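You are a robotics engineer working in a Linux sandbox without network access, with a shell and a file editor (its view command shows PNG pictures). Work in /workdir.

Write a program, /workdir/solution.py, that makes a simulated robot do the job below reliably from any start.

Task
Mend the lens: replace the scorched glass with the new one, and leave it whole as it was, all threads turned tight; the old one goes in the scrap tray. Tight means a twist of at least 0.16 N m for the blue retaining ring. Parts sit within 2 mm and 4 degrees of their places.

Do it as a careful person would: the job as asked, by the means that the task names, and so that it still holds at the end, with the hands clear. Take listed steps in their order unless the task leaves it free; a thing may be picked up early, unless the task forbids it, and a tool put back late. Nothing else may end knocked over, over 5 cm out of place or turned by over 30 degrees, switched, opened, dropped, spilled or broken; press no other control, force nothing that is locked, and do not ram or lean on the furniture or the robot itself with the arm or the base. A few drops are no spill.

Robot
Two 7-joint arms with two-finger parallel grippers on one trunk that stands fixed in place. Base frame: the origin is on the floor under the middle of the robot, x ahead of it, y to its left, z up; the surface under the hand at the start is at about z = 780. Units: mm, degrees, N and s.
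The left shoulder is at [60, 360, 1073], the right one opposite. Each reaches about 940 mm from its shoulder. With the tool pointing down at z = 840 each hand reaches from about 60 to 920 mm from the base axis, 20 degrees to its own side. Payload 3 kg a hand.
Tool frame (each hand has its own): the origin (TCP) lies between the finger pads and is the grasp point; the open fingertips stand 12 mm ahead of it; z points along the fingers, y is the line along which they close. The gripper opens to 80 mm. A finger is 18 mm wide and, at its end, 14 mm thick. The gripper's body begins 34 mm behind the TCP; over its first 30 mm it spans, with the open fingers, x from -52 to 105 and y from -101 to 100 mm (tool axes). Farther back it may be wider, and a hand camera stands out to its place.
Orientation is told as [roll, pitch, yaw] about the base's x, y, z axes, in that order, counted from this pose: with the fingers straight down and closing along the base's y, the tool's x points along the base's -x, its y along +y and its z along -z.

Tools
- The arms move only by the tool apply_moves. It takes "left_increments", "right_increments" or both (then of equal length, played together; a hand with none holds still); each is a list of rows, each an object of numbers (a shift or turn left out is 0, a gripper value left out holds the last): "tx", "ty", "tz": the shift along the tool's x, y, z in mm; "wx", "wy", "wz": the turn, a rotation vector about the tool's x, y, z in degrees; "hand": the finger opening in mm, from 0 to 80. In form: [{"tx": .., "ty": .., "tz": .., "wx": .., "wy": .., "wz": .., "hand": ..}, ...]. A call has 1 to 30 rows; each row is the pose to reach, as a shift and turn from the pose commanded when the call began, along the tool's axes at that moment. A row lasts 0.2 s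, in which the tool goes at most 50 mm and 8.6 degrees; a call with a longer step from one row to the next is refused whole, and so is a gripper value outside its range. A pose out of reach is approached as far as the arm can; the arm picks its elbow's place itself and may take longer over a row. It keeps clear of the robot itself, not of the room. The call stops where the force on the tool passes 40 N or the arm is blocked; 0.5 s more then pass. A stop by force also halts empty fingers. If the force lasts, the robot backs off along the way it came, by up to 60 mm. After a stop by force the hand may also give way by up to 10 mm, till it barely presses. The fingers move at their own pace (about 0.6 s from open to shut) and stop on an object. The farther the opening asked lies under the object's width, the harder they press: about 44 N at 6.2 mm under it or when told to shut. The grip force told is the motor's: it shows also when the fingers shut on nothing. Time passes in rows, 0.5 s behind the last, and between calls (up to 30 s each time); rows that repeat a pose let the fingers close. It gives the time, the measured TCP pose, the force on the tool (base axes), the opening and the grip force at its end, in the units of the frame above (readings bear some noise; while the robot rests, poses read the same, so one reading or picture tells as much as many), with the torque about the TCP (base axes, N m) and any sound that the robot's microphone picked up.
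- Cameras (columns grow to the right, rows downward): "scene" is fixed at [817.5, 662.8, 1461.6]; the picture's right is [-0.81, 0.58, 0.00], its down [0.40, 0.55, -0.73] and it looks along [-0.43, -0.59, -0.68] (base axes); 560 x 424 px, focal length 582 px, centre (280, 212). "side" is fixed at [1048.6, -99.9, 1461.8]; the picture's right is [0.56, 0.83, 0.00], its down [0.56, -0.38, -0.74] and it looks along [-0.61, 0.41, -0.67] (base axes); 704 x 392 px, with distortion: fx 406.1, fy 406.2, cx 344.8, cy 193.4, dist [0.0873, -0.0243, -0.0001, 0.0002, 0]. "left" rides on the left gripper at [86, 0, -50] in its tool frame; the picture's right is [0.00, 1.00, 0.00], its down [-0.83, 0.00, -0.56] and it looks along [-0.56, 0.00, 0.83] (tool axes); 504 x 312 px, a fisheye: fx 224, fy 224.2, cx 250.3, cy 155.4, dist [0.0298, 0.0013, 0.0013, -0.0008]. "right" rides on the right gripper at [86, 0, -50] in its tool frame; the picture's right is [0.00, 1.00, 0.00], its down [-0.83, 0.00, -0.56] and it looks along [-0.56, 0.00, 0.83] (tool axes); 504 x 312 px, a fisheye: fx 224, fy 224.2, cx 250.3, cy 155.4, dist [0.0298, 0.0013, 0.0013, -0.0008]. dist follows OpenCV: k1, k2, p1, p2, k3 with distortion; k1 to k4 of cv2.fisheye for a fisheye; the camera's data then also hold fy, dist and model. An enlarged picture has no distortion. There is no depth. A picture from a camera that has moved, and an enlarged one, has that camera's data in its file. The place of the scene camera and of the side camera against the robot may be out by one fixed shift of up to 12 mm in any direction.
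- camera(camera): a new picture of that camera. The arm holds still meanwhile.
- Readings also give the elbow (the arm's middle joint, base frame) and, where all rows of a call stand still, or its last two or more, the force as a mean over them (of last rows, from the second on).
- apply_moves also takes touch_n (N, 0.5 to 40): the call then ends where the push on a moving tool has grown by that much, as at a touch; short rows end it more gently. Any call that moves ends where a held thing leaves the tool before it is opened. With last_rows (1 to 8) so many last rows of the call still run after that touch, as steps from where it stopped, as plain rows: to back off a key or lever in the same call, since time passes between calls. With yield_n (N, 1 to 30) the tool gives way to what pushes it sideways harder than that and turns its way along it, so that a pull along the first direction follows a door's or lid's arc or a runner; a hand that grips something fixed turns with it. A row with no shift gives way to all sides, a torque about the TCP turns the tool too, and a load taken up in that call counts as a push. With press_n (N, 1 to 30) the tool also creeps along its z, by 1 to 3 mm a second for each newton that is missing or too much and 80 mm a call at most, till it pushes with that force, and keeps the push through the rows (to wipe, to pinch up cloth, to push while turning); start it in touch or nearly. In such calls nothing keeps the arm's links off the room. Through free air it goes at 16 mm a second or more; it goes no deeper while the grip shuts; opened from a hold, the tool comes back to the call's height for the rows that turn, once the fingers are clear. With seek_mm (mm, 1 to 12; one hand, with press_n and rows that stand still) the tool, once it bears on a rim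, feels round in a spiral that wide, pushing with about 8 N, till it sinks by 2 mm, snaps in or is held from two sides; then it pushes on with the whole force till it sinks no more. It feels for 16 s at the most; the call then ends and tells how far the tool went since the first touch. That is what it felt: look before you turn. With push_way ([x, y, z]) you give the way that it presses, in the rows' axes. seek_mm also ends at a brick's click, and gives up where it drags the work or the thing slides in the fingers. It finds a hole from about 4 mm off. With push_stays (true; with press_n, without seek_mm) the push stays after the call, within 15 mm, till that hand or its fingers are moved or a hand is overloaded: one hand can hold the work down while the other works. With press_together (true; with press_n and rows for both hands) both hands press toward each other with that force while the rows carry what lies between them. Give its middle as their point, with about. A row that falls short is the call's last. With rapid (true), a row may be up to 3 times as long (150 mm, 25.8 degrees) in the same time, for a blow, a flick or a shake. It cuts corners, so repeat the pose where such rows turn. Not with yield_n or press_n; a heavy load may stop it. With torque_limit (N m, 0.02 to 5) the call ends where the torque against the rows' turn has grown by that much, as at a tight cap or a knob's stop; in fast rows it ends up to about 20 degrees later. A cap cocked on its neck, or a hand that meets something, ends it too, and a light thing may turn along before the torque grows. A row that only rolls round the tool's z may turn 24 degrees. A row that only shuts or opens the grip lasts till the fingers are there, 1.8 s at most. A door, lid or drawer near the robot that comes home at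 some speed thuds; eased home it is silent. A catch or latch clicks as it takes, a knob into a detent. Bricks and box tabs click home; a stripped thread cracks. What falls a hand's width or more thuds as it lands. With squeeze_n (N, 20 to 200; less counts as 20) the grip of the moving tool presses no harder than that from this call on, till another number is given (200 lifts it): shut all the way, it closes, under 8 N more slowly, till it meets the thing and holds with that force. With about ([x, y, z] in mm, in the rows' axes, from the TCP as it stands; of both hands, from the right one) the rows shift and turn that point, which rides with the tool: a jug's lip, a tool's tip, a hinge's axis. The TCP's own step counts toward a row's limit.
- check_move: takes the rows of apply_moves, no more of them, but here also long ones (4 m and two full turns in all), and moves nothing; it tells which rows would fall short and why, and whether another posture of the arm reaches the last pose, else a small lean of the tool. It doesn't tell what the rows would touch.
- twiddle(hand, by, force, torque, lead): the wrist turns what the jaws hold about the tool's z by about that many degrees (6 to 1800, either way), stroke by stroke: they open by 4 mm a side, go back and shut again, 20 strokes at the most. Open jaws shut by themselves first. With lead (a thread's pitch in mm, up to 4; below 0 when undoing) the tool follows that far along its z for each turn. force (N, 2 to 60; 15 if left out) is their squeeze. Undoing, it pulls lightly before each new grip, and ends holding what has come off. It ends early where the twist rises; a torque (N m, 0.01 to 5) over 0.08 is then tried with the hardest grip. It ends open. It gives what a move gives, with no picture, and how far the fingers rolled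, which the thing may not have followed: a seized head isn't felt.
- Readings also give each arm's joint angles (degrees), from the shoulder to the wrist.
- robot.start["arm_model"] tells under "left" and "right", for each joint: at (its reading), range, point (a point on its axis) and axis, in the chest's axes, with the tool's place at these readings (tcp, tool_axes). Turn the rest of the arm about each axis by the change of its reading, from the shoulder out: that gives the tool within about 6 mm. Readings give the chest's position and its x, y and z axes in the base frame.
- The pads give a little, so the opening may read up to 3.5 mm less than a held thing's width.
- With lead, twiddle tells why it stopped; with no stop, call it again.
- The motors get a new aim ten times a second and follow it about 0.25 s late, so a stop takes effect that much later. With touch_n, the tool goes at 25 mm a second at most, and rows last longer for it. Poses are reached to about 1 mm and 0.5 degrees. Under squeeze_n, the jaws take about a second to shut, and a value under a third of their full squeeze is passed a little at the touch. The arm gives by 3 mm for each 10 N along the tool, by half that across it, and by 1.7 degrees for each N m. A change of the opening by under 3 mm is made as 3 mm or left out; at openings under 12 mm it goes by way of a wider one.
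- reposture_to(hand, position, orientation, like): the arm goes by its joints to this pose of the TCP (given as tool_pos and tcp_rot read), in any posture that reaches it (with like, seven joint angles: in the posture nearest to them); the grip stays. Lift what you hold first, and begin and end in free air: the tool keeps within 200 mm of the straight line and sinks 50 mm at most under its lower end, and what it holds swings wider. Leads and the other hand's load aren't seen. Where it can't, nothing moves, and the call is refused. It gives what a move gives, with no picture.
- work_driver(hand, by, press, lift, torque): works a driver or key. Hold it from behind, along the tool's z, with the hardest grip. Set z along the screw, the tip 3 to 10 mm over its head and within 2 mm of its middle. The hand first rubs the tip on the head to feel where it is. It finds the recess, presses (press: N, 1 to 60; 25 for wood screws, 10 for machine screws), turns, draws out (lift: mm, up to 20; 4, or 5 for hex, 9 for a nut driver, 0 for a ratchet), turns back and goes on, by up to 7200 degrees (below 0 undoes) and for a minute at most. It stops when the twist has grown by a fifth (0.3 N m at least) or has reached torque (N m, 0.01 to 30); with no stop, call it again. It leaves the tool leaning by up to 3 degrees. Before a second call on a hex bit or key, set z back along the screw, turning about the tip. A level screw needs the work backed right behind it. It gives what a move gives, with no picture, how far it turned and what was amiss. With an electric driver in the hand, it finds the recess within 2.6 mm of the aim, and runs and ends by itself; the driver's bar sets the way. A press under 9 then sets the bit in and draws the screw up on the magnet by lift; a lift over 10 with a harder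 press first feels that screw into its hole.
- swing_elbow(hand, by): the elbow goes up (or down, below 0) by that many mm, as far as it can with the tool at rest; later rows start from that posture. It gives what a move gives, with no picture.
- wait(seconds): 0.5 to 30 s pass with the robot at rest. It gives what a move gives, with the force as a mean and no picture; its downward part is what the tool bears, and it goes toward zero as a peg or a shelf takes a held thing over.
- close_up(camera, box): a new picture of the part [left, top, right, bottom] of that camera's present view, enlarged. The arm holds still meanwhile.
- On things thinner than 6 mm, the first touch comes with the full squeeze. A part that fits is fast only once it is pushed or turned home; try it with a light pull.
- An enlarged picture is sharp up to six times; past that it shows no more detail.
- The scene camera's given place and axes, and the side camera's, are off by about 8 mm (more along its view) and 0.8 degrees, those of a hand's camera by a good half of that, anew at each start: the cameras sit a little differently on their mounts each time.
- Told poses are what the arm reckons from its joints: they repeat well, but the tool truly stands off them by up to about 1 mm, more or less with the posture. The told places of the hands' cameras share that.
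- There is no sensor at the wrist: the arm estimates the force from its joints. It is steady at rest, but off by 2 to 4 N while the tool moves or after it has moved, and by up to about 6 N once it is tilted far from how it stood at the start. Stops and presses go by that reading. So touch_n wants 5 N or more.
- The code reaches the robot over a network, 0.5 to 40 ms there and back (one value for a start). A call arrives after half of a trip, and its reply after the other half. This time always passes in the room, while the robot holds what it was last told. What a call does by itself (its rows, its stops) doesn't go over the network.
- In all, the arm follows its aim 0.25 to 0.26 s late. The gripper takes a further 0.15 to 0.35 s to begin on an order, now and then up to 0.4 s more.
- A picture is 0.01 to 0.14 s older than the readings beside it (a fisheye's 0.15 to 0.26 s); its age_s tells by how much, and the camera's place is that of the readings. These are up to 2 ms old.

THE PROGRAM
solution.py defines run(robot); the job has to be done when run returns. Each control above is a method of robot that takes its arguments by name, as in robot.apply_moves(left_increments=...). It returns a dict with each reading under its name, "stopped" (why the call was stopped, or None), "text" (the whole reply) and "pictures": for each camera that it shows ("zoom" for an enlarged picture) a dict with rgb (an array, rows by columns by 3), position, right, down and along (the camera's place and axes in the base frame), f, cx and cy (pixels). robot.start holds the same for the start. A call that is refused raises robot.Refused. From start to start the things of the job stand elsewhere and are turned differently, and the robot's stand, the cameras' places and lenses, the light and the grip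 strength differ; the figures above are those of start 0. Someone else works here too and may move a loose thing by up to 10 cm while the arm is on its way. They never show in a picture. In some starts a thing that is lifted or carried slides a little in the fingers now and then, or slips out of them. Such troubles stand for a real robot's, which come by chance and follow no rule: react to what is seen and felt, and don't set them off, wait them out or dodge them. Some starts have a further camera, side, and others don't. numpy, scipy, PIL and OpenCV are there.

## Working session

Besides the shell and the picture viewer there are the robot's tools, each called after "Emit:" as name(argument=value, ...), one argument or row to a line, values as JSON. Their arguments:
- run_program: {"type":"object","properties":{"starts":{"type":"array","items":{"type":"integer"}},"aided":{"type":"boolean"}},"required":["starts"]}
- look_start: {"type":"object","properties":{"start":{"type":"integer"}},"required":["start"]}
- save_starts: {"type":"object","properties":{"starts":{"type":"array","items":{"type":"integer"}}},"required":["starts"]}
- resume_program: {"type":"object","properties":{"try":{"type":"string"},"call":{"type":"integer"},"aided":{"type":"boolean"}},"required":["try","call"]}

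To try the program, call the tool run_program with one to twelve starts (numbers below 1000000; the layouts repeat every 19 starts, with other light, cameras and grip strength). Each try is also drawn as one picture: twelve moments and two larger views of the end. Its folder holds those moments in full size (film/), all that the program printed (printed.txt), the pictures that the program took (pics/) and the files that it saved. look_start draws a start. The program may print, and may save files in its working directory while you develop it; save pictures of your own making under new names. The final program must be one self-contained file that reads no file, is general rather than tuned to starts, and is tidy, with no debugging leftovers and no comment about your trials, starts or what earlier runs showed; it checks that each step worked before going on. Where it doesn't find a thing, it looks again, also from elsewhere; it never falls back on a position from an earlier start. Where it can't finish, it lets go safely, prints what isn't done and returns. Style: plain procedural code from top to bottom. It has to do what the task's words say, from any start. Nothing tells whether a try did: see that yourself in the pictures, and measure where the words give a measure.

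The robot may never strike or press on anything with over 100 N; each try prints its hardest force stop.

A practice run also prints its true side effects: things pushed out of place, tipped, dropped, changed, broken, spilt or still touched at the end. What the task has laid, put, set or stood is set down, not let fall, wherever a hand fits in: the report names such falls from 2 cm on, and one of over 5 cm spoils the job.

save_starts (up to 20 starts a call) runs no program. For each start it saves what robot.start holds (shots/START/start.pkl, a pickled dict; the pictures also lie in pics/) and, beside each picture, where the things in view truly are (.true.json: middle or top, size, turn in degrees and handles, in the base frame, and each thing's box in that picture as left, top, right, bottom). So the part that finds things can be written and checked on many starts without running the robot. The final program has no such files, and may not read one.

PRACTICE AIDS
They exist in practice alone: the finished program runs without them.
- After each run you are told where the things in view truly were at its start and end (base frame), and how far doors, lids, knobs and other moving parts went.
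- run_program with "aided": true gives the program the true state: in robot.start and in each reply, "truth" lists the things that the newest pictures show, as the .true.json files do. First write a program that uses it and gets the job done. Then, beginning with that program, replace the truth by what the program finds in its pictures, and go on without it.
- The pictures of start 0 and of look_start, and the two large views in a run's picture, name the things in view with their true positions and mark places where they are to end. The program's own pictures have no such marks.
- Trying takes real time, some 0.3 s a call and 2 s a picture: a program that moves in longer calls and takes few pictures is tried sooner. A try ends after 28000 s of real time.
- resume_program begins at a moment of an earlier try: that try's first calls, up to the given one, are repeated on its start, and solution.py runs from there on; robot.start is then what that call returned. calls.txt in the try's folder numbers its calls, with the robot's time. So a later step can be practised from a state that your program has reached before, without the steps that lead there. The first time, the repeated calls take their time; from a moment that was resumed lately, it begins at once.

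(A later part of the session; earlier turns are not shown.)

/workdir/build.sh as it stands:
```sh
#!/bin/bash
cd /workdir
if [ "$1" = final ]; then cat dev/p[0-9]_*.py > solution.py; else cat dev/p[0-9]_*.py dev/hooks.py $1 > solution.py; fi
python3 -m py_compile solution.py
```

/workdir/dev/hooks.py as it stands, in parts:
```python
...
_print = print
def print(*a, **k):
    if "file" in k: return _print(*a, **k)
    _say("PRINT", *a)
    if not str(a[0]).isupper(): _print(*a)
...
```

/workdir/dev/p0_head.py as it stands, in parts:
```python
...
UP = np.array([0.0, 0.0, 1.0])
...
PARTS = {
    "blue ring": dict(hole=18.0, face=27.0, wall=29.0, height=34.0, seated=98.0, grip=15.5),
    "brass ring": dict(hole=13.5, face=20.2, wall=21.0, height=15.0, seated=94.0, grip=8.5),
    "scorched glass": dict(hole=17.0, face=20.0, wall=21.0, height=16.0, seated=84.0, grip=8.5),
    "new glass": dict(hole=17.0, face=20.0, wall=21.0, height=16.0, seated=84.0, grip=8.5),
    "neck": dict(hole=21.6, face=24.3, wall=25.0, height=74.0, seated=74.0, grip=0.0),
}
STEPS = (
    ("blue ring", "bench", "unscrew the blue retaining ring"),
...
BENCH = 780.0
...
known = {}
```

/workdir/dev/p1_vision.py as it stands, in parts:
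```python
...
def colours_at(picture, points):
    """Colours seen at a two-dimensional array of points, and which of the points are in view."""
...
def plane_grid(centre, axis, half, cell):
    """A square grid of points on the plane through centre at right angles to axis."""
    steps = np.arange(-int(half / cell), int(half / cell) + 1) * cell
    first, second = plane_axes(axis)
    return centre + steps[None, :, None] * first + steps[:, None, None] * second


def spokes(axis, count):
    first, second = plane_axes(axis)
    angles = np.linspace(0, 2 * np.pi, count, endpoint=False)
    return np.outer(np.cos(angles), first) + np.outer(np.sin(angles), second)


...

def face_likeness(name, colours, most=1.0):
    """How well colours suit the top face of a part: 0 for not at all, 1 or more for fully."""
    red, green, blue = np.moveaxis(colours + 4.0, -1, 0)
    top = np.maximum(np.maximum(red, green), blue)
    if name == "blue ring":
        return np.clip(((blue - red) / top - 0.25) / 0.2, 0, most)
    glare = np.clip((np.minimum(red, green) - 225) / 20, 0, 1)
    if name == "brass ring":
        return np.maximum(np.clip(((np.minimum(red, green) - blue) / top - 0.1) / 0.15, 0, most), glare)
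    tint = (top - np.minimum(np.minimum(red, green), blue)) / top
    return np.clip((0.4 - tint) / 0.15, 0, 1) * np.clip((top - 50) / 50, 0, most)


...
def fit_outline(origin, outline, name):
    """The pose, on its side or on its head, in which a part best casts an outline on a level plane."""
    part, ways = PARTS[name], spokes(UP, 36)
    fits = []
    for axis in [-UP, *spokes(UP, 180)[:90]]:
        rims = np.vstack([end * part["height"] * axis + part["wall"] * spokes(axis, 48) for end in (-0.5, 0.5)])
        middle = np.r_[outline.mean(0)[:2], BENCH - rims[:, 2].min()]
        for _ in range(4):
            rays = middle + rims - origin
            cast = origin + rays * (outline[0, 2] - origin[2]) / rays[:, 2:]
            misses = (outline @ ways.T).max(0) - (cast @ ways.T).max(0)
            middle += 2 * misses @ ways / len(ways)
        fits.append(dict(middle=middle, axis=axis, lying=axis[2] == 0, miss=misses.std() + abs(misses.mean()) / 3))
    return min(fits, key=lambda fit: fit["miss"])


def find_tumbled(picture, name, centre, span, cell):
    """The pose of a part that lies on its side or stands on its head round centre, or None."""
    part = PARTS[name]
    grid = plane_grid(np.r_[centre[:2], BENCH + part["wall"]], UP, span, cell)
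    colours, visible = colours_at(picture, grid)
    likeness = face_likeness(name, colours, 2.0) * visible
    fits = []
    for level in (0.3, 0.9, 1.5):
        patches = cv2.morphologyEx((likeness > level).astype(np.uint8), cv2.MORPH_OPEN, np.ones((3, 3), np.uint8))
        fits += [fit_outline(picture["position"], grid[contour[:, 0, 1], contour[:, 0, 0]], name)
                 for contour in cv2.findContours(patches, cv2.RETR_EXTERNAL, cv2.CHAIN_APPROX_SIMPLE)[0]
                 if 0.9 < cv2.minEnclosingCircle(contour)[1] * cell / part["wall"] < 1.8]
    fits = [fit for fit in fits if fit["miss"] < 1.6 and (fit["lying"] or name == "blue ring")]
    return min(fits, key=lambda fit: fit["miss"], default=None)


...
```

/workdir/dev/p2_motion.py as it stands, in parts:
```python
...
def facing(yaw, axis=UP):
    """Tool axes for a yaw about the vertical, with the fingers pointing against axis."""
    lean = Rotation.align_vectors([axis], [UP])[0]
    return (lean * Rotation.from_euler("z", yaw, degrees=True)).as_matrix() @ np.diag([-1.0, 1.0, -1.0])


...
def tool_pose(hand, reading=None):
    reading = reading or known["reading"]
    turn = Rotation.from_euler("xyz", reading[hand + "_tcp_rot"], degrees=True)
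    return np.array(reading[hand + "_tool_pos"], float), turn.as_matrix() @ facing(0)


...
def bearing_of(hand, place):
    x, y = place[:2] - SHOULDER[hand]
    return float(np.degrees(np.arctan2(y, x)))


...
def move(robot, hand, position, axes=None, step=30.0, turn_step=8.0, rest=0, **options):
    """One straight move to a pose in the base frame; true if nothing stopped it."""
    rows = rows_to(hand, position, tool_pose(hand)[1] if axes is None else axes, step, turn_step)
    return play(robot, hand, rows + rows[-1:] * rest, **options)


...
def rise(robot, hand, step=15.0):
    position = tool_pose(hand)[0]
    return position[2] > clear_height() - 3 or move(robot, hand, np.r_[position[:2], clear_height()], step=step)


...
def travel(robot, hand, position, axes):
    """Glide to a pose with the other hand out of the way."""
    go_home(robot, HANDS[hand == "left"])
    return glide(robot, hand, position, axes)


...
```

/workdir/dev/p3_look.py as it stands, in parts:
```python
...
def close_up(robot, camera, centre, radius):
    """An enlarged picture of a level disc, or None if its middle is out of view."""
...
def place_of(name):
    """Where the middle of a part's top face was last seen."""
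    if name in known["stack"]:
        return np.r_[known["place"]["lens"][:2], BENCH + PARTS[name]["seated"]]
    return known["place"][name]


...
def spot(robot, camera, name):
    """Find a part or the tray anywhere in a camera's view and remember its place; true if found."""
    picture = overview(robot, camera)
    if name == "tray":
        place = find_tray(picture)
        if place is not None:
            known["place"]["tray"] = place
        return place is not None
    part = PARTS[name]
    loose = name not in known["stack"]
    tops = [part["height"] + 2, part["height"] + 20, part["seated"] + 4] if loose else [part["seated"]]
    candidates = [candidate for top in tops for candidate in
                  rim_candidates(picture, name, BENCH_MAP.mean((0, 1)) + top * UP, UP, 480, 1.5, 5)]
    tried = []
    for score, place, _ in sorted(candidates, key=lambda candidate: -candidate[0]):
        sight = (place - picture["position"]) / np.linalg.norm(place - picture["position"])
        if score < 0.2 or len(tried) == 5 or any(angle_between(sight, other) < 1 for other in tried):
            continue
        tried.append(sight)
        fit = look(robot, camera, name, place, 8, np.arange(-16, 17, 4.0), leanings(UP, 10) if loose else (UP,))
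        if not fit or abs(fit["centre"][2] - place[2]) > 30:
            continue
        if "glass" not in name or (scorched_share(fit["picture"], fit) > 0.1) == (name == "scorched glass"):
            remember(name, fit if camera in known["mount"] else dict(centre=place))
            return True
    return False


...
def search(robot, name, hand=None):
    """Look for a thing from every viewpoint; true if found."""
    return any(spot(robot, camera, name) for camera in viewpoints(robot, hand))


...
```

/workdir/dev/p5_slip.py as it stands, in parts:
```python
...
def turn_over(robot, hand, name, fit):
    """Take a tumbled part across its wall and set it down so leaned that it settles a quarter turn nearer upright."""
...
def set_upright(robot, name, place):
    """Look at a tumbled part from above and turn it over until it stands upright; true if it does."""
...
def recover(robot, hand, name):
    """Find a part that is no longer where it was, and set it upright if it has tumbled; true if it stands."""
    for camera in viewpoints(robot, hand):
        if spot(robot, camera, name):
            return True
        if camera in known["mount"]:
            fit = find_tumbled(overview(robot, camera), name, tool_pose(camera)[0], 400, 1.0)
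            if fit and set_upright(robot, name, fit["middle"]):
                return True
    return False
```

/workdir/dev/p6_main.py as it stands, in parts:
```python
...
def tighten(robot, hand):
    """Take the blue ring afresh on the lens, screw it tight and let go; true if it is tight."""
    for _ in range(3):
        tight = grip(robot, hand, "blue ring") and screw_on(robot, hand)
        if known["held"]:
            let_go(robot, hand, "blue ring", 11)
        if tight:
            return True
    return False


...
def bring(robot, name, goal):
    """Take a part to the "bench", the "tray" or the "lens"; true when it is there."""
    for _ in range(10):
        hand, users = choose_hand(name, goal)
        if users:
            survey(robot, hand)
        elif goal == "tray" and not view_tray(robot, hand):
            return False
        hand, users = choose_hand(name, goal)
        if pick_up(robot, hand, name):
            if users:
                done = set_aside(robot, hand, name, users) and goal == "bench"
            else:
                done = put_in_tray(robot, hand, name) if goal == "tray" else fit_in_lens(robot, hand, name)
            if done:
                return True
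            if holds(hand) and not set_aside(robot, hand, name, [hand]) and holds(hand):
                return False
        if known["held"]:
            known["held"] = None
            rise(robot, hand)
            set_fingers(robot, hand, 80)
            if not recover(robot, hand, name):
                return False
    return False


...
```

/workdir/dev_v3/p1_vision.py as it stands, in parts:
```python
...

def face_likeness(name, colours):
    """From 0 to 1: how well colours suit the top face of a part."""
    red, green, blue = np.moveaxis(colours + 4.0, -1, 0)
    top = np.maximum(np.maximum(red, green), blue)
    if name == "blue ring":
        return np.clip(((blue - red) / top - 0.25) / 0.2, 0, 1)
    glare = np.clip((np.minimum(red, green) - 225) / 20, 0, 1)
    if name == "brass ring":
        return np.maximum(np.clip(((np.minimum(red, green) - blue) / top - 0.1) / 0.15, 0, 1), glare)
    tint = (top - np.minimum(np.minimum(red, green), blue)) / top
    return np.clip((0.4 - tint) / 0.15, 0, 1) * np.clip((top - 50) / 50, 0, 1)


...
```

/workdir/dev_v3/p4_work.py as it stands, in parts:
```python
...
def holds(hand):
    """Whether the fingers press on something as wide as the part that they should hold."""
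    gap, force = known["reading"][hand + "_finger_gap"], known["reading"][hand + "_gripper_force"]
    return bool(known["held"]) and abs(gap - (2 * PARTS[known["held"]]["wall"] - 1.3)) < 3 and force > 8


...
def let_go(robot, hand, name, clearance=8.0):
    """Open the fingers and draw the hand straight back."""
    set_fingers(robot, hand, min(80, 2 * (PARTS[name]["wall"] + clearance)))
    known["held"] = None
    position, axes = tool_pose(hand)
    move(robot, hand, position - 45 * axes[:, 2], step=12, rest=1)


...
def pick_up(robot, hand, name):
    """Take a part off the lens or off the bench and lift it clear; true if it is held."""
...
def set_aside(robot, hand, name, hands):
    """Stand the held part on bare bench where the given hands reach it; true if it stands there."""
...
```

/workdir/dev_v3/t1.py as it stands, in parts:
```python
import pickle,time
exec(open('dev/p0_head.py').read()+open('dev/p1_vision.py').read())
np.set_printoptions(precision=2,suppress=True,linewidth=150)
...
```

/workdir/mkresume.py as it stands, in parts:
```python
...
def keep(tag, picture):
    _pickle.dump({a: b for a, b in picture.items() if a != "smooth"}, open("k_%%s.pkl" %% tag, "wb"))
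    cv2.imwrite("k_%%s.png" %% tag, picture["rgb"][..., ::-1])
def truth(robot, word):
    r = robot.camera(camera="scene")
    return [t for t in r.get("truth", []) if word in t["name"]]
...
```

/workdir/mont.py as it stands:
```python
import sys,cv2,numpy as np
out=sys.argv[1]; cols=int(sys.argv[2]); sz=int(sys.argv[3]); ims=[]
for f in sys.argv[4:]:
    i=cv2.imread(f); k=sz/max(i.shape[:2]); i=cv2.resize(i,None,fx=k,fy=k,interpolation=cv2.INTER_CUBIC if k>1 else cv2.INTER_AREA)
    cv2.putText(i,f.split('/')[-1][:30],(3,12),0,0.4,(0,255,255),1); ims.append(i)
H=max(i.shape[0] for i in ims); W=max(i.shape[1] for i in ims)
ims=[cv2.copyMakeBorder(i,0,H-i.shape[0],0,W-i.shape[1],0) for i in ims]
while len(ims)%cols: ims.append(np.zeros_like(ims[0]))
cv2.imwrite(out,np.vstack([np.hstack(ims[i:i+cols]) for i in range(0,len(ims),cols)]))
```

View /tmp/a.png

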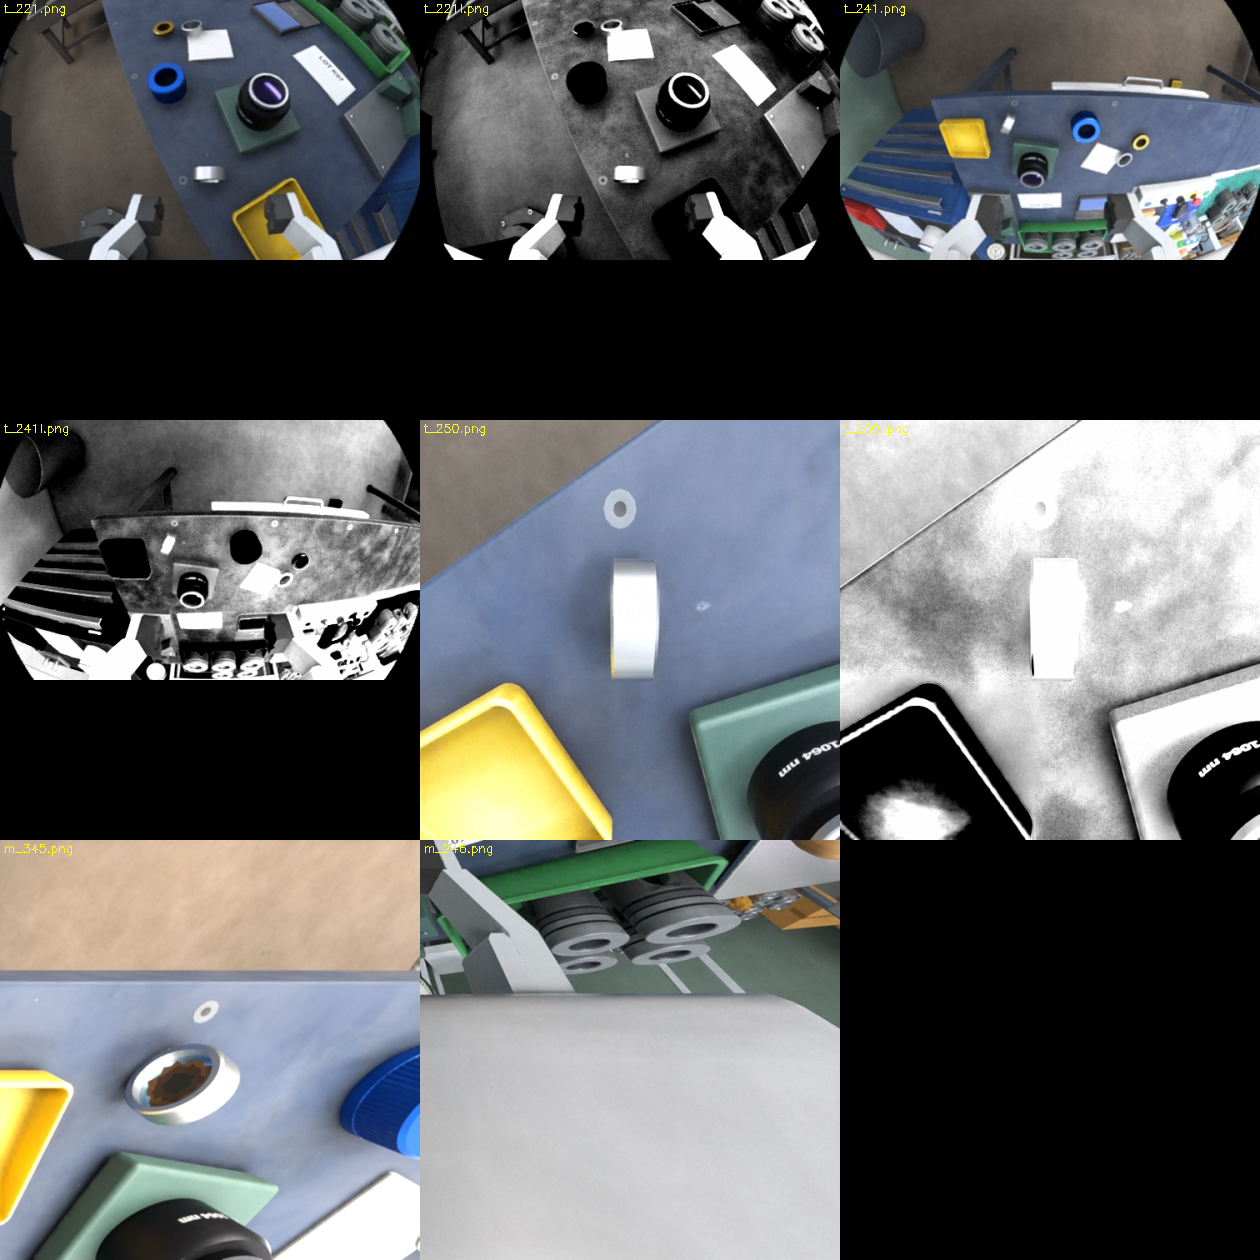

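```bash
cd /workdir && python3 - <<'EOF'
import glob,re,collections
S=collections.defaultdict(list); F=collections.defaultdict(list)
for f in sorted(glob.glob('runs/0[12][0-9]_*/log.txt')):
    if not re.search(r'/(018|020)_',f): continue
    L=[l for l in open(f) if '. apply' not in l and 'scorched_share' not in l]
    for i,l in enumerate(L):
        m=re.search(r'< spot (\w+) (.*) True',l)
        if m and m[2]!='tray':
            s=float(re.search(r' s(\d\.\d+)',L[i-1])[1]); S[m[1] in('left','right'),m[2]].append((s,f[5:17]))
for k,v in S.items(): print(k,len(v),sorted(v)[:6])
allm=collections.defaultdict(list)
for f in glob.glob('runs/018_*/log.txt')+glob.glob('runs/020_*/log.txt'):
    if '41' in f: continue
    for l in open(f):
        m=re.search(r'< measure (.*) fit.* s(\d\.\d+)',l)
        if m: allm[m[1]].append(float(m[2]))
import numpy as np
for k,v in allm.items(): print(k,len(v),np.sort(v)[:14])
EOF
```

```text
(False, 'blue ring') 22 [(0.86, '018_start29/'), (0.86, '018_start34/'), (0.88, '018_start32/'), (0.89, '020_start41/'), (0.91, '018_start21/'), (0.91, '018_start36/')]
(False, 'new glass') 22 [(0.85, '018_start36/'), (0.87, '020_start41/'), (0.91, '020_start39/'), (0.91, '020_start45/'), (0.92, '018_start34/'), (0.93, '018_start29/')]
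(True, 'brass ring') 4 [(0.95, '018_start21/'), (0.99, '018_start30/'), (0.99, '018_start30/'), (0.99, '018_start30/')]
(True, 'new glass') 5 [(0.88, '018_start36/'), (0.94, '018_start34/'), (0.96, '018_start31/'), (0.97, '020_start56/'), (0.98, '018_start35/')]
(True, 'blue ring') 2 [(0.97, '018_start31/'), (0.98, '020_start47/')]
blue ring 486 [0.36 0.46 0.54 0.68 0.72 0.73 0.74 0.77 0.78 0.79 0.81 0.82 0.82 0.83]
new glass 173 [0.16 0.19 0.33 0.34 0.36 0.36 0.37 0.64 0.85 0.85 0.85 0.85 0.86 0.87]
brass ring 224 [0.67 0.75 0.75 0.76 0.77 0.77 0.78 0.79 0.79 0.79 0.8  0.81 0.82 0.82]
scorched glass 105 [0.8  0.83 0.84 0.85 0.85 0.86 0.87 0.87 0.87 0.87 0.88 0.89 0.9  0.9 ]
neck 21 [0.77 0.78 0.78 0.78 0.78 0.8  0.8  0.8  0.82 0.82 0.84 0.85 0.85 0.85]
```

```bash
cd /workdir && cat > ed.py <<'EOF'
def edit(f, pairs):
    s=open(f).read()
    for a,b in pairs:
        assert s.count(a)==1,(f,a,s.count(a))
        s=s.replace(a,b)
    open(f,'w').write(s)
EOF
python3 - <<'EOF'
from ed import edit
edit('dev/p1_vision.py', [
('''def face_likeness(name, colours, most=1.0):
    """How well colours suit the top face of a part: 0 for not at all, 1 or more for fully."""''','''def face_likeness(name, colours):
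    """From 0 to 1: how well colours suit the top face of a part."""'''),
('return np.clip(((blue - red) / top - 0.25) / 0.2, 0, most)','return np.clip(((blue - red) / top - 0.25) / 0.2, 0, 1)'),
('/ top - 0.1) / 0.15, 0, most), glare)','/ top - 0.1) / 0.15, 0, 1), glare)'),
('np.clip((top - 50) / 50, 0, most)','np.clip((top - 50) / 50, 0, 1)'),
('''    likeness = face_likeness(name, colours, 2.0) * visible
    fits = []
    for level in (0.3, 0.9, 1.5):
        patches = cv2.morphologyEx((likeness > level).astype(np.uint8), cv2.MORPH_OPEN, np.ones((3, 3), np.uint8))
''','''    blueness = (colours[..., 2] - colours[..., 0]) / (colours.max(-1) + 4)
    visible &= face_likeness(name, colours) > 0.1
    fits = []
    for level in np.arange(-0.15, 0.65, 0.07):
        patches = visible & (blueness > level if name == "blue ring" else blueness < level)
        patches = cv2.morphologyEx(patches.astype(np.uint8), cv2.MORPH_OPEN, np.ones((3, 3), np.uint8))
'''),
])
edit('dev/p3_look.py', [('''        if not fit or abs(fit["centre"][2] - place[2]) > 30:''','''        if not fit or fit["score"] < 0.6 or abs(fit["centre"][2] - place[2]) > 30:''')])
EOF
cat > dev/t7.py <<'EOF'
import sys, pickle, glob, time
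exec("".join(open(f).read() for f in sorted(glob.glob("/workdir/dev/p[0-3]_*.py"))))
np.set_printoptions(precision=2, suppress=True)
for f in sys.argv[1:]:
    a, k = pickle.load(open(f, "rb")); t = time.time()
    x = find_tumbled(*a)
    print(f.split("/")[-1], a[1], a[3], "%.1fs" % (time.time() - t), x and (x["middle"], x["axis"], round(float(x["miss"]), 2)))
EOF
python3 dev/t7.py runs/023_start41/t_*.pkl
```

```text
t_011.pkl blue ring 400 1.5s (array([679.37, 181.58, 809.  ]), array([0.74, 0.67, 0.  ]), 0.82)
t_019.pkl blue ring 70 0.1s (array([679.95, 181.29, 809.  ]), array([0.74, 0.67, 0.  ]), 0.6)
t_064.pkl blue ring 70 0.1s (array([669.2 , 191.81, 809.  ]), array([0.72, 0.69, 0.  ]), 0.62)
t_087.pkl blue ring 400 0.6s (array([708.37, 377.58, 797.  ]), array([-0., -0., -1.]), 0.32)
t_092.pkl blue ring 70 0.2s (array([708.16, 378.28, 797.  ]), array([-0., -0., -1.]), 0.14)
t_114.pkl blue ring 70 0.2s (array([684.36, 287.5 , 809.  ]), array([0.1 , 0.99, 0.  ]), 0.59)
t_221.pkl scorched glass 400 0.8s (array([665.15,  38.01, 801.  ]), array([0.5 , 0.87, 0.  ]), 1.07)
t_241.pkl scorched glass 400 0.9s (array([663.93,  34.99, 801.  ]), array([0.56, 0.83, 0.  ]), 1.17)
t_250.pkl scorched glass 70 0.4s (array([663.93,  36.65, 801.  ]), array([0.47, 0.88, 0.  ]), 0.94)
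t_260.pkl scorched glass 400 0.7s None
t_281.pkl scorched glass 400 0.6s (array([713.6 , 319.61, 801.  ]), array([0.41, 0.91, 0.  ]), 1.06)
t_290.pkl scorched glass 400 0.5s (array([664.33,  38.12, 801.  ]), array([0.53, 0.85, 0.  ]), 1.31)
t_309.pkl scorched glass 400 0.7s (array([665.74,  35.55, 801.  ]), array([0.37, 0.93, 0.  ]), 1.38)
t_317.pkl scorched glass 400 0.6s None
t_338.pkl scorched glass 400 0.8s None
```

```bash
cd /workdir && python3 - <<'EOF'
from ed import edit
edit('dev/p5_slip.py', [
('''        if spot(robot, camera, name):
            return True
        if camera in known["mount"]:
''','''        if spot(robot, camera, name):
            if set_upright(robot, name, place_of(name)):
                return True
        elif camera in known["mount"]:
''')])
edit('dev/p6_main.py', [
('''        if pick_up(robot, hand, name):
            if users:''','''        taken = pick_up(robot, hand, name)
        if taken:
            if users:'''),
('''        if known["held"]:
            known["held"] = None
            rise(robot, hand)
''','''        if known["held"] or not (taken or name in known["stack"]):
            known["held"] = None
            rise(robot, hand)
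''')])
EOF
cat > dev/e9.py <<'EOF'
def tell(robot, word):
    return [(t["centre"], t.get("tilt")) for t in truth(robot, word)]
def tumble(robot, h, name):
    global attitude
    top = place_of(name)
    real = attitude
    attitude = lambda yaw, pitch, bank=0: real(yaw, -32 if pitch == -25 else pitch, bank)
    r = turn_over(robot, h, name, dict(middle=top - PARTS[name]["height"] / 2 * UP + (5 * UP if name != "blue ring" else 0), axis=-UP, lying=False))
    attitude = real
    return r
def drop_near(robot, h, name, d, angle):
    lens = known["place"]["lens"]
    _print(" pick", pick_up(robot, h, name), end=" ")
    if not holds(h): return False
    way = np.array([np.cos(np.radians(angle)), np.sin(np.radians(angle)), 0])
    p = np.r_[lens[:2], BENCH] + d * way
    axes = facing(angle + 180)
    travel(robot, h, p + 140 * UP, axes)
    move(robot, h, p + 15 * UP, axes, 3, touch_n=6)
    _print("z", tool_pose(h)[0][2] - BENCH, end=" ")
    let_go(robot, h, name)
    rise(robot, h)
    known["place"][name] = p + (PARTS[name]["height"] + 5) * UP
    _print("dropped", d, angle, tell(robot, name[:5] if name != "blue ring" else "blue ret"))
    _print(" recover", recover(robot, h, name), known["place"][name])
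    return True
def experiment(robot):
    h = "left"
    _print("up", recover(robot, h, "blue ring"), tell(robot, "blue ret"))
    _print(bring(robot, "brass ring", "bench"))
    place = tumble(robot, h, "brass ring")
    _print("side", place, tell(robot, "brass"))
    _print("up", recover(robot, h, "brass ring"), tell(robot, "brass"))
    for d, angle in ((74, 170), (60, 170), (56, 125), (56, 215), (80, 80)):
        if not drop_near(robot, h, "brass ring", d, angle): break
    _print(pick_up(robot, h, "brass ring") and set_aside(robot, h, "brass ring", [h]))
    for d, angle in ((82, 170), (68, 170), (64, 125), (80, 80)):
        if not drop_near(robot, h, "blue ring", d, angle): break
EOF
python3 mkresume.py runs/020_start41/known_102.pkl dev/e9.py
```

```text
(no output)
```

Emit:
resume_program(
  try="020_start41",
  call=102,
  aided=true,
)

```text
start 41: the program ran to its end; ended at 971 s after 702 calls; force stops 0; side effects: none; picture: runs/024_start41/film.png
truly, at the start (base frame, mm): lens barrel middle [771.0, 82.0, 817.0], turned -100.0 degrees; new glass middle [771.0, 298.0, 791.0], turned 102.0 degrees; brass pressure ring middle [771.0, 82.0, 866.0], turned -100.0 degrees; blue retaining ring middle [771.0, 82.0, 861.0], turned -100.0 degrees; scorched glass middle [771.0, 82.0, 856.0], turned -100.0 degrees; lens scrap top [710.0, -70.0, 784.0], turned -90.0 degrees; scrap tray middle [710.0, -70.0, 792.0], turned -90.0 degrees; white optics pad middle [781.0, 247.0, 782.0], turned -113.0 degrees
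truly, at the end (base frame, mm): lens barrel middle [771.0, 82.0, 817.0], turned -100.0 degrees; new glass middle [770.0, 299.0, 791.0], turned 102.0 degrees; brass pressure ring middle [803.0, 387.0, 801.0], turned -147.0 degrees; blue retaining ring middle [786.0, 155.0, 808.0], turned -44.0 degrees; scorched glass middle [770.0, 82.0, 856.0], turned -97.0 degrees; lens scrap top [710.0, -70.0, 784.0], turned -90.0 degrees; white optics pad middle [781.0, 247.0, 782.0], turned -113.0 degrees; white lot card middle [955.0, 90.0, 781.0], turned -87.0 degrees; ink pad middle [1000.0, 260.0, 788.0], turned -90.0 degrees; scrap tray middle [710.0, -70.0, 792.0], turned -90.0 degrees; blue reset button middle [938.0, 419.0, 826.0], slid to -0.0 (shut 0.0, open 2.0); rubber stamp middle [1030.0, 359.0, 819.0], turned -90.0 degrees; grade dial middle [935.0, 478.0, 834.0], turned to -45.0 degrees (shut -45.0, open 45.0); keyboard drawer middle [758.0, 380.0, 650.0], slid to 0.0 (shut 0.0, open 240.0); dark piston middle [1153.0, 170.0, 822.0], turned -15.0 degrees; dark piston middle [1153.0, 68.0, 822.0], turned 60.0 degrees
truly, parts that move: keyboard drawer slides from 0 (shut) to 240 (open) mm: 0 at the start, 0 to 0 on the way, 0 at the end; blue reset button slides from 0 (shut) to 2 (open) mm: -0 at the start, -0 to -0 on the way, -0 at the end; grade dial turns from -45 (shut) to 45 (open) degrees: -45 at the start, -45 to -45 on the way, -45 at the end; extractor switch turns from -40 (shut) to 40 (open) degrees: 40 at the start, 40 to 40 on the way, 40 at the end; gauge plunger slides from 0 (shut) to 10 (open) mm: -0 at the start, -0 to -0 on the way, -0 at the end; bench scale tare button slides from 0 (shut) to 2 (open) mm: -0 at the start, -0 to -0 on the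 way, -0 at the end; gauge needle turns from 0 (shut) to 342 (open) degrees: -0 at the start, -0 to -0 on the way, -0 at the end
up True [([678.0, 292.0, 797.0], 0)]
True
side [794.2 391.3 801. ] [([803.0, 387.0, 801.0], 90)]
up False [([803.0, 387.0, 801.0], 90)]
 pick False False
 pick True z 30.899999999999977 dropped 82 170 [([690.0, 95.0, 797.0], 0)]
 recover True [689.73  94.51 814.17]
 pick True z 51.60000000000002 dropped 68 170 [([700.0, 94.0, 809.0], 30)]
 recover True [691.28  94.48 824.29]
 pick True z 52.799999999999955 dropped 64 125 [([734.0, 140.0, 809.0], 32)]
 recover True [728.58 146.7  824.03]
 pick True z 50.89999999999998 dropped 80 80 [([786.0, 155.0, 808.0], 27)]
 recover True [786.24 162.8  823.12]
```

```bash
cd /workdir && grep  'find_tumbled\|descend\|can_reach.*False\|turn_over\|set_upright\|recover' runs/024_start41/log.txt | sed -n '12,75p' | cut -c1-150; python3 dev/t7.py runs/024_start41/t_0[5-9]*.pkl runs/024_start41/t_1*.pkl
```

```text
 40  < recover left blue ring True 
 58   > recover left brass ring
 60    > set_upright brass ring
 63    < set_upright brass ring True 
 63   < recover left brass ring True 
 85  > turn_over left brass ring
 86   > descend left
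 93   < descend left True 
 94   > descend left
101   < descend left True 
104  < turn_over left brass ring [794.2 391.3 801. ] 
105  > recover left brass ring
112   < find_tumbled brass ring None 0.5s
133   < find_tumbled brass ring None 0.6s
142   < find_tumbled brass ring None 1.1s
163   < find_tumbled brass ring None 0.4s
172   < find_tumbled brass ring None 0.4s
193   < find_tumbled brass ring None 0.9s
202   < find_tumbled brass ring None 1.4s
223   < find_tumbled brass ring None 1.1s
232   < find_tumbled brass ring None 0.1s
253   < find_tumbled brass ring None 0.4s
262   < find_tumbled brass ring None 1.0s
274  < recover left brass ring False 
620  > recover left blue ring
622   > set_upright blue ring
626   < set_upright blue ring True 
626  < recover left blue ring True 
645  > recover left blue ring
647   > set_upright blue ring
650   < set_upright blue ring True 
650  < recover left blue ring True 
671  > recover left blue ring
673   > set_upright blue ring
676   < set_upright blue ring True 
676  < recover left blue ring True 
697  > recover left blue ring
699   > set_upright blue ring
702   < set_upright blue ring True 
702  < recover left blue ring True Traceback (most recent call last):
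  File "/workdir/dev/t7.py", line 5, in <module>
    a, k = pickle.load(open(f, "rb")); t = time.time()
                       ~~~~^^^^^^^^^
FileNotFoundError: [Errno 2] No such file or directory: 'runs/024_start41/t_0[5-9]*.pkl'
```

View /workdir/runs/024_start41/film.png

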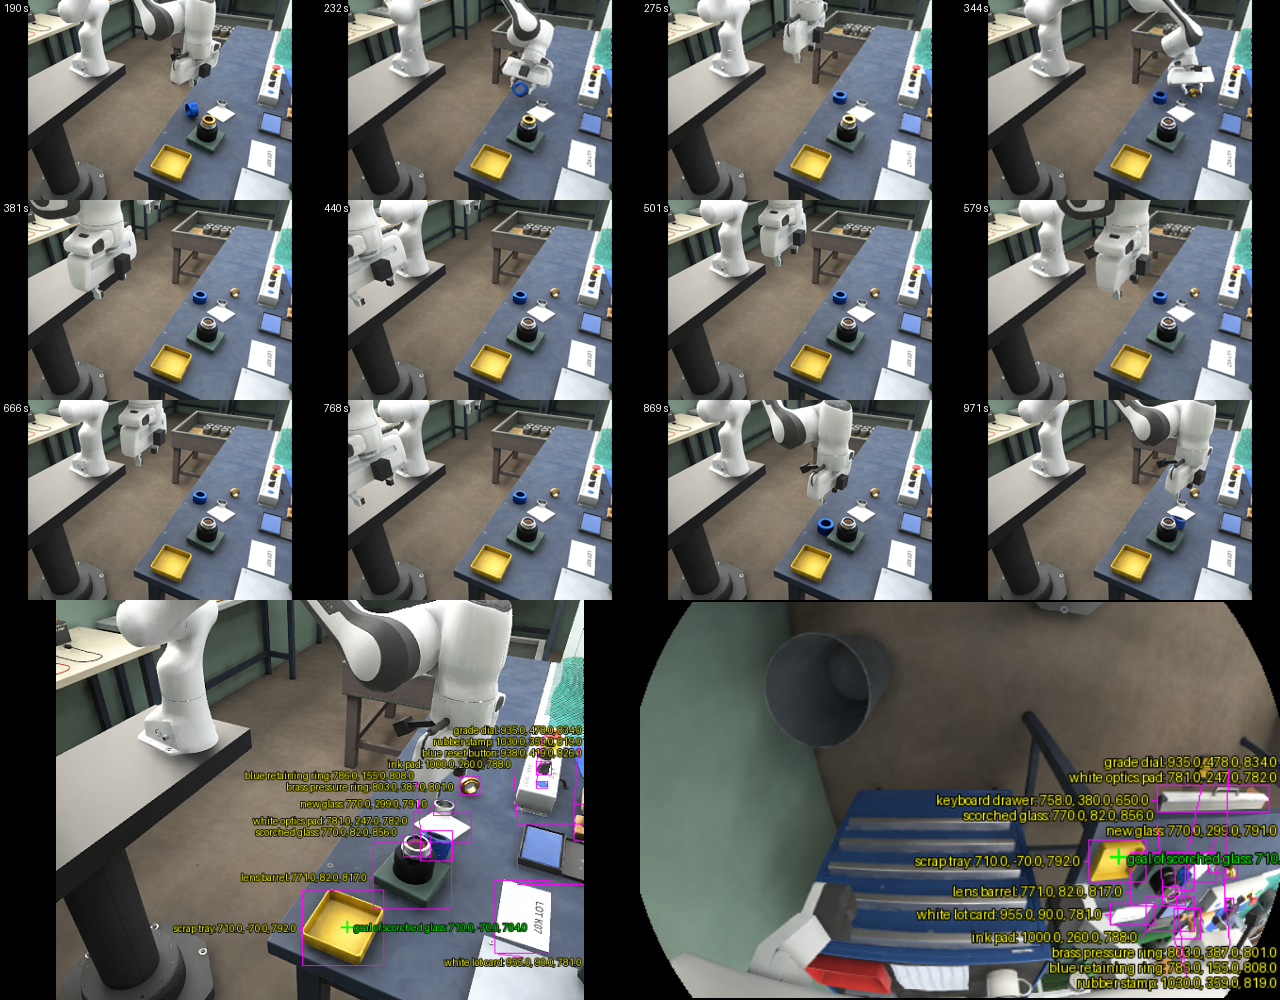

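```bash
cd /workdir && cat > /tmp/v.py <<'EOF'
import sys, pickle, glob, time
exec("".join(open(f).read() for f in sorted(glob.glob("/workdir/dev/p[0-3]_*.py"))))
c=np.array([float(v) for v in sys.argv[1].split(",")]); rows=[]
for f in sys.argv[2:]:
    a,k=pickle.load(open(f,"rb")); p=a[0]
    g=plane_grid(c,UP,50,0.4); col,vis=colours_at(p,g)
    b=(col[...,2]-col[...,0])/(col.max(-1)+4)
    im=[(col*vis[...,None])[...,::-1].astype(np.uint8), np.dstack([np.clip(128+b*200,0,255).astype(np.uint8)]*3), np.dstack([(face_likeness(a[1],col)*255).astype(np.uint8)]*3)]
    rows.append(np.vstack(im))
cv2.imwrite("/tmp/a.png",np.hstack(rows))
EOF
python3 /tmp/v.py 803,387,801 runs/024_start41/t_{112,133,163,193,223}.pkl
```

```text
(no output)
```

View /tmp/a.png

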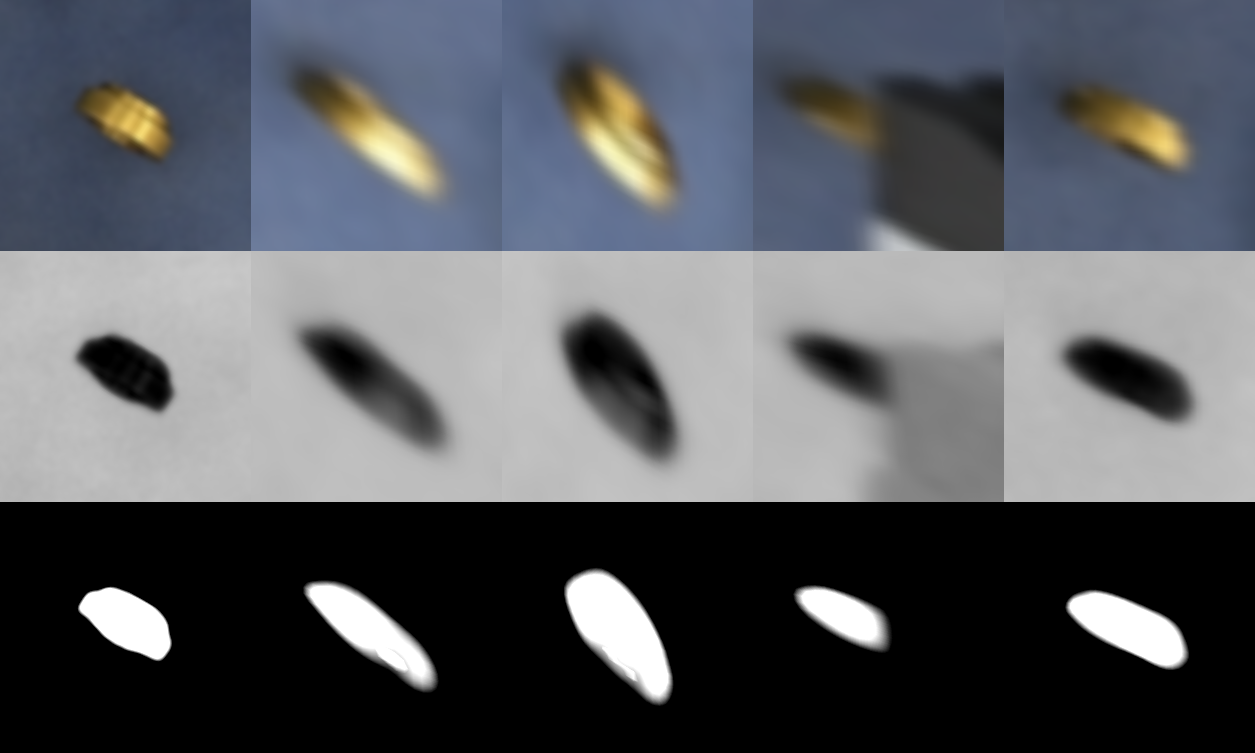

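```bash
cd /workdir && ls runs/024_start41/known_* | tr '\n' ' '; sed -n '196,212p' runs/024_start41/calls.txt | head -20; grep -n 'turn_over left brass ring \[' -B5 runs/024_start41/log.txt | cut -c1-120; cat > dev/e9.py <<'EOF'
def tell(robot, word):
    return [(t["centre"], t.get("tilt")) for t in truth(robot, word)]
def experiment(robot):
    global top_faces_camera
    h = "left"
    _print(tell(robot, "brass"))
    m = np.array([803., 387, 801])
    for i, wrist in enumerate((0, -60, -120, -180)):
        axes = facing(bearing_of(h, m) + wrist)
        travel(robot, h, m + 70 * UP - 50 * axes[:, 0], axes)
        keep("z%d" % i, close_up(robot, h, m, 35))
EOF
python3 mkresume.py runs/024_start41/known_105.pkl dev/e9.py
```

```text
runs/024_start41/known_105.pkl runs/024_start41/known_19.pkl runs/024_start41/known_275.pkl runs/024_start41/known_279.pkl runs/024_start41/known_437.pkl runs/024_start41/known_441.pkl runs/024_start41/known_46.pkl runs/024_start41/known_5.pkl runs/024_start41/known_58.pkl runs/024_start41/known_599.pkl runs/024_start41/known_620.pkl runs/024_start41/known_626.pkl runs/024_start41/known_645.pkl runs/024_start41/known_650.pkl runs/024_start41/known_67.pkl runs/024_start41/known_671.pkl runs/024_start41/known_676.pkl runs/024_start41/known_697.pkl runs/024_start41/known_85.pkl runs/024_start41/known_end.pkl 196 323.6 s apply_moves
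197 325.6 s apply_moves
198 328.7 s apply_moves
199 331.8 s apply_moves
200 335.1 s apply_moves
201 335.2 s check_move
202 338.9 s apply_moves
203 344.4 s apply_moves
204 345.9 s apply_moves
205 347.4 s apply_moves
206 349.6 s apply_moves
207 349.6 s camera
208 349.6 s camera
209 349.9 s close_up
210 350.7 s close_up
211 351.2 s close_up
212 351.7 s close_up
145-101    . apply l {'touch_n': 6.0} t344 [794.2, 391.3, 802.3] [0.2, 54.8, 122.5] F [1.3, 0.8, 0.8] Mz -0.03 gap 41.4 
146-101   < descend left True 
147-102   . apply l  t346 [794.2, 391.4, 802.3] [0.1, 54.8, 122.5] F [1.5, 0.5, 0.7] Mz -0.05 gap 58.1 0.0  
148-103   . apply l  t347 [774.2, 422.5, 828.3] [0.1, 54.8, 122.5] F [1.9, 0.7, 1.3] Mz -0.35 gap 58.1 0.0  
149-104   . apply l  t350 [773.8, 423.2, 933.9] [0.2, 54.8, 122.5] F [1.2, 1.3, -0.8] Mz -0.26 gap 58.1 0.0  
150:104  < turn_over left brass ring [794.2 391.3 801. ] 
```

Emit:
resume_program(
  try="024_start41",
  call=206,
  aided=true,
)

```text
start 41: the program ran to its end; ended at 374 s after 22 calls; force stops 0; side effects: none; picture: runs/025_start41/film.png
truly, at the start (base frame, mm): lens barrel middle [771.0, 82.0, 817.0], turned -100.0 degrees; new glass middle [771.0, 298.0, 791.0], turned 102.0 degrees; brass pressure ring middle [771.0, 82.0, 866.0], turned -100.0 degrees; blue retaining ring middle [771.0, 82.0, 861.0], turned -100.0 degrees; scorched glass middle [771.0, 82.0, 856.0], turned -100.0 degrees; lens scrap top [710.0, -70.0, 784.0], turned -90.0 degrees; scrap tray middle [710.0, -70.0, 792.0], turned -90.0 degrees; white optics pad middle [781.0, 247.0, 782.0], turned -113.0 degrees
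truly, at the end (base frame, mm): lens barrel middle [771.0, 82.0, 817.0], turned -100.0 degrees; new glass middle [771.0, 298.0, 791.0], turned 102.0 degrees; brass pressure ring middle [807.0, 385.0, 801.0], turned -148.0 degrees; blue retaining ring middle [702.0, 324.0, 797.0], turned 73.0 degrees; scorched glass middle [770.0, 81.0, 856.0], turned -99.0 degrees; lens scrap top [710.0, -70.0, 784.0], turned -90.0 degrees; white optics pad middle [781.0, 247.0, 782.0], turned -113.0 degrees; blue reset button middle [938.0, 419.0, 826.0], slid to -0.0 (shut 0.0, open 2.0); grade dial middle [935.0, 478.0, 834.0], turned to -45.0 degrees (shut -45.0, open 45.0); keyboard drawer middle [758.0, 380.0, 650.0], slid to 0.0 (shut 0.0, open 240.0); extractor switch middle [935.0, 542.0, 834.0], turned to 40.0 degrees (shut -40.0, open 40.0); ink pad middle [1000.0, 260.0, 788.0], turned -90.0 degrees; rubber stamp middle [1030.0, 359.0, 819.0], turned -90.0 degrees; small cleaning brush middle [1040.0, 450.0, 797.0], turned -90.0 degrees; white lot card middle [955.0, 90.0, 781.0], turned -87.0 degrees; bench scale tare button middle [1114.0, 420.0, 799.0], slid to -0.0 (shut 0.0, open 2.0)
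truly, parts that move: keyboard drawer slides from 0 (shut) to 240 (open) mm: 0 at the start, 0 to 0 on the way, 0 at the end; blue reset button slides from 0 (shut) to 2 (open) mm: -0 at the start, -0 to -0 on the way, -0 at the end; grade dial turns from -45 (shut) to 45 (open) degrees: -45 at the start, -45 to -45 on the way, -45 at the end; extractor switch turns from -40 (shut) to 40 (open) degrees: 40 at the start, 40 to 40 on the way, 40 at the end; bench scale tare button slides from 0 (shut) to 2 (open) mm: -0 at the start, -0 to -0 on the way, -0 at the end
[([807.0, 385.0, 801.0], 90)]
```

```bash
cd /workdir && python3 mont.py /tmp/a.png 4 320 runs/025_start41/k_z?.png
```

```text
(no output)
```

View /tmp/a.png

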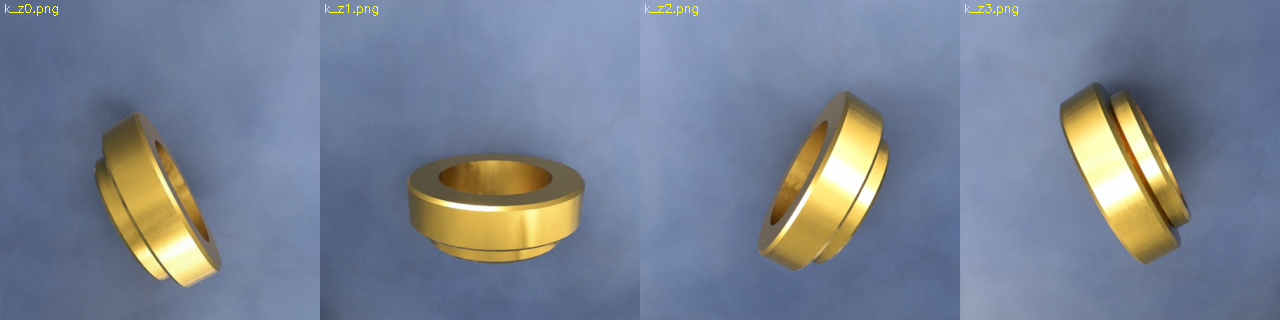

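```bash
cd /workdir && python3 - <<'EOF'
from ed import edit
edit('dev/p0_head.py', [('''STEPS = (''','''# Their side views, as corners of (radius, height over the underside).
PROFILES = {
    "blue ring": ((29.0, 0.5), (29.0, 10.0), (28.4, 32.5), (27.0, 34.0)),
    "brass ring": ((16.0, 0.0), (21.0, 5.5), (21.0, 14.3), (20.2, 15.0)),
    "scorched glass": ((20.8, 0.3), (20.8, 15.7)),
    "new glass": ((20.8, 0.3), (20.8, 15.7)),
}
STEPS = (''')])
edit('dev/p1_vision.py', [
('''    part, ways = PARTS[name], spokes(UP, 36)
    fits = []
    for axis in [-UP, *spokes(UP, 180)[:90]]:
        rims = np.vstack([end * part["height"] * axis + part["wall"] * spokes(axis, 48) for end in (-0.5, 0.5)])
''','''    ways, half = spokes(UP, 36), PARTS[name]["height"] / 2
    fits = []
    for axis in [-UP, *spokes(UP, 150)]:
        rims = np.vstack([radius * spokes(axis, 48) + (height - half) * axis for radius, height in PROFILES[name]])
'''),
('''(fit["lying"] or name == "blue ring")''','''(fit["lying"] or "ring" in name)'''),
])
EOF
cat > dev/t9.py <<'EOF'
import sys, pickle, glob, time
src="".join(open(f).read() for f in sorted(glob.glob("/workdir/dev/p[0-3]_*.py")))
src=src.replace('''    return min(fits, key=lambda fit: fit["miss"])
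''','''    best = min(fits, key=lambda fit: fit["miss"])
    best["other"] = min(f["miss"] for f in fits if f["axis"] @ best["axis"] < 0.5)
    return best
''',1)
exec(src)
np.set_printoptions(precision=2, suppress=True)
cases=[(f,"blue ring",[681,182,809]) for f in sorted(glob.glob("runs/021_start41/k_blue_z?.pkl"))]+[(f,"brass ring",[807,385,801]) for f in sorted(glob.glob("runs/025_start41/k_z?.pkl"))]
for f,n,c in cases:
    t=time.time(); x=find_tumbled(pickle.load(open(f,"rb")),n,np.array(c,float),70,0.5)
    print(f[5:], "%.1fs" % (time.time() - t), x and (x["middle"], x["axis"], round(float(x["miss"]), 2), round(float(x["other"]), 2)))
for f in sys.argv[1:]:
    a, k = pickle.load(open(f, "rb")); t = time.time()
    x = find_tumbled(*a)
    print(f.split("/")[-1], a[1], a[3], "%.1fs" % (time.time() - t), x and (x["middle"], x["axis"], round(float(x["miss"]), 2), round(float(x["other"]), 2)))
EOF
python3 dev/t9.py runs/023_start41/t_{011,019,064,087,092,114,221,250}.pkl runs/024_start41/t_{112,133,163,223}.pkl
```

```text
021_start41/k_blue_z0.pkl 0.4s (array([680.76, 181.66, 809.  ]), array([0.73, 0.68, 0.  ]), 0.45, 0.55)
021_start41/k_blue_z1.pkl 0.4s (array([680.31, 181.76, 809.  ]), array([0.76, 0.65, 0.  ]), 0.41, 0.53)
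021_start41/k_blue_z2.pkl 0.4s (array([680.46, 181.07, 809.  ]), array([0.73, 0.68, 0.  ]), 0.42, 0.61)
021_start41/k_blue_z3.pkl 0.9s (array([680.2 , 181.18, 809.  ]), array([0.76, 0.65, 0.  ]), 0.43, 0.47)
025_start41/k_z0.pkl 0.8s (array([807.09, 384.52, 801.  ]), array([-0.54,  0.84,  0.  ]), 0.39, 1.35)
025_start41/k_z1.pkl 0.7s (array([806.97, 384.58, 801.  ]), array([-0.54,  0.84,  0.  ]), 0.26, 1.01)
025_start41/k_z2.pkl 0.7s (array([807.64, 383.73, 801.  ]), array([-0.54,  0.84,  0.  ]), 0.43, 1.36)
025_start41/k_z3.pkl 0.7s (array([806.74, 384.96, 801.  ]), array([-0.54,  0.84,  0.  ]), 0.53, 1.46)
t_011.pkl blue ring 400 3.7s (array([679.29, 181.49, 809.  ]), array([-0.76, -0.65, -0.  ]), 0.59, 0.79)
t_019.pkl blue ring 70 0.3s (array([680.27, 181.63, 809.  ]), array([0.73, 0.68, 0.  ]), 0.43, 0.55)
t_064.pkl blue ring 70 0.3s (array([669.61, 192.17, 809.  ]), array([0.7 , 0.71, 0.  ]), 0.49, 0.52)
t_087.pkl blue ring 400 1.1s (array([708.36, 377.59, 797.  ]), array([-0., -0., -1.]), 0.34, 4.25)
t_092.pkl blue ring 70 0.3s (array([708.14, 378.27, 797.  ]), array([-0., -0., -1.]), 0.26, 3.48)
t_114.pkl blue ring 70 0.3s (array([684.27, 287.21, 809.  ]), array([-0.1 , -0.99, -0.  ]), 0.46, 0.53)
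t_221.pkl scorched glass 400 1.1s (array([665.17,  38.05, 800.8 ]), array([0.5 , 0.87, 0.  ]), 0.94, 0.94)
t_250.pkl scorched glass 70 0.7s (array([663.96,  36.61, 800.8 ]), array([-0.5 , -0.87, -0.  ]), 0.82, 0.82)
t_112.pkl brass ring 400 1.1s (array([803.96, 384.67, 801.  ]), array([-0.54,  0.84,  0.  ]), 1.09, 1.67)
t_133.pkl brass ring 400 1.4s None
t_163.pkl brass ring 400 0.9s None
t_223.pkl brass ring 400 2.5s (array([802.21, 386.01, 801.  ]), array([-0.57,  0.82,  0.  ]), 1.36, 1.81)
```

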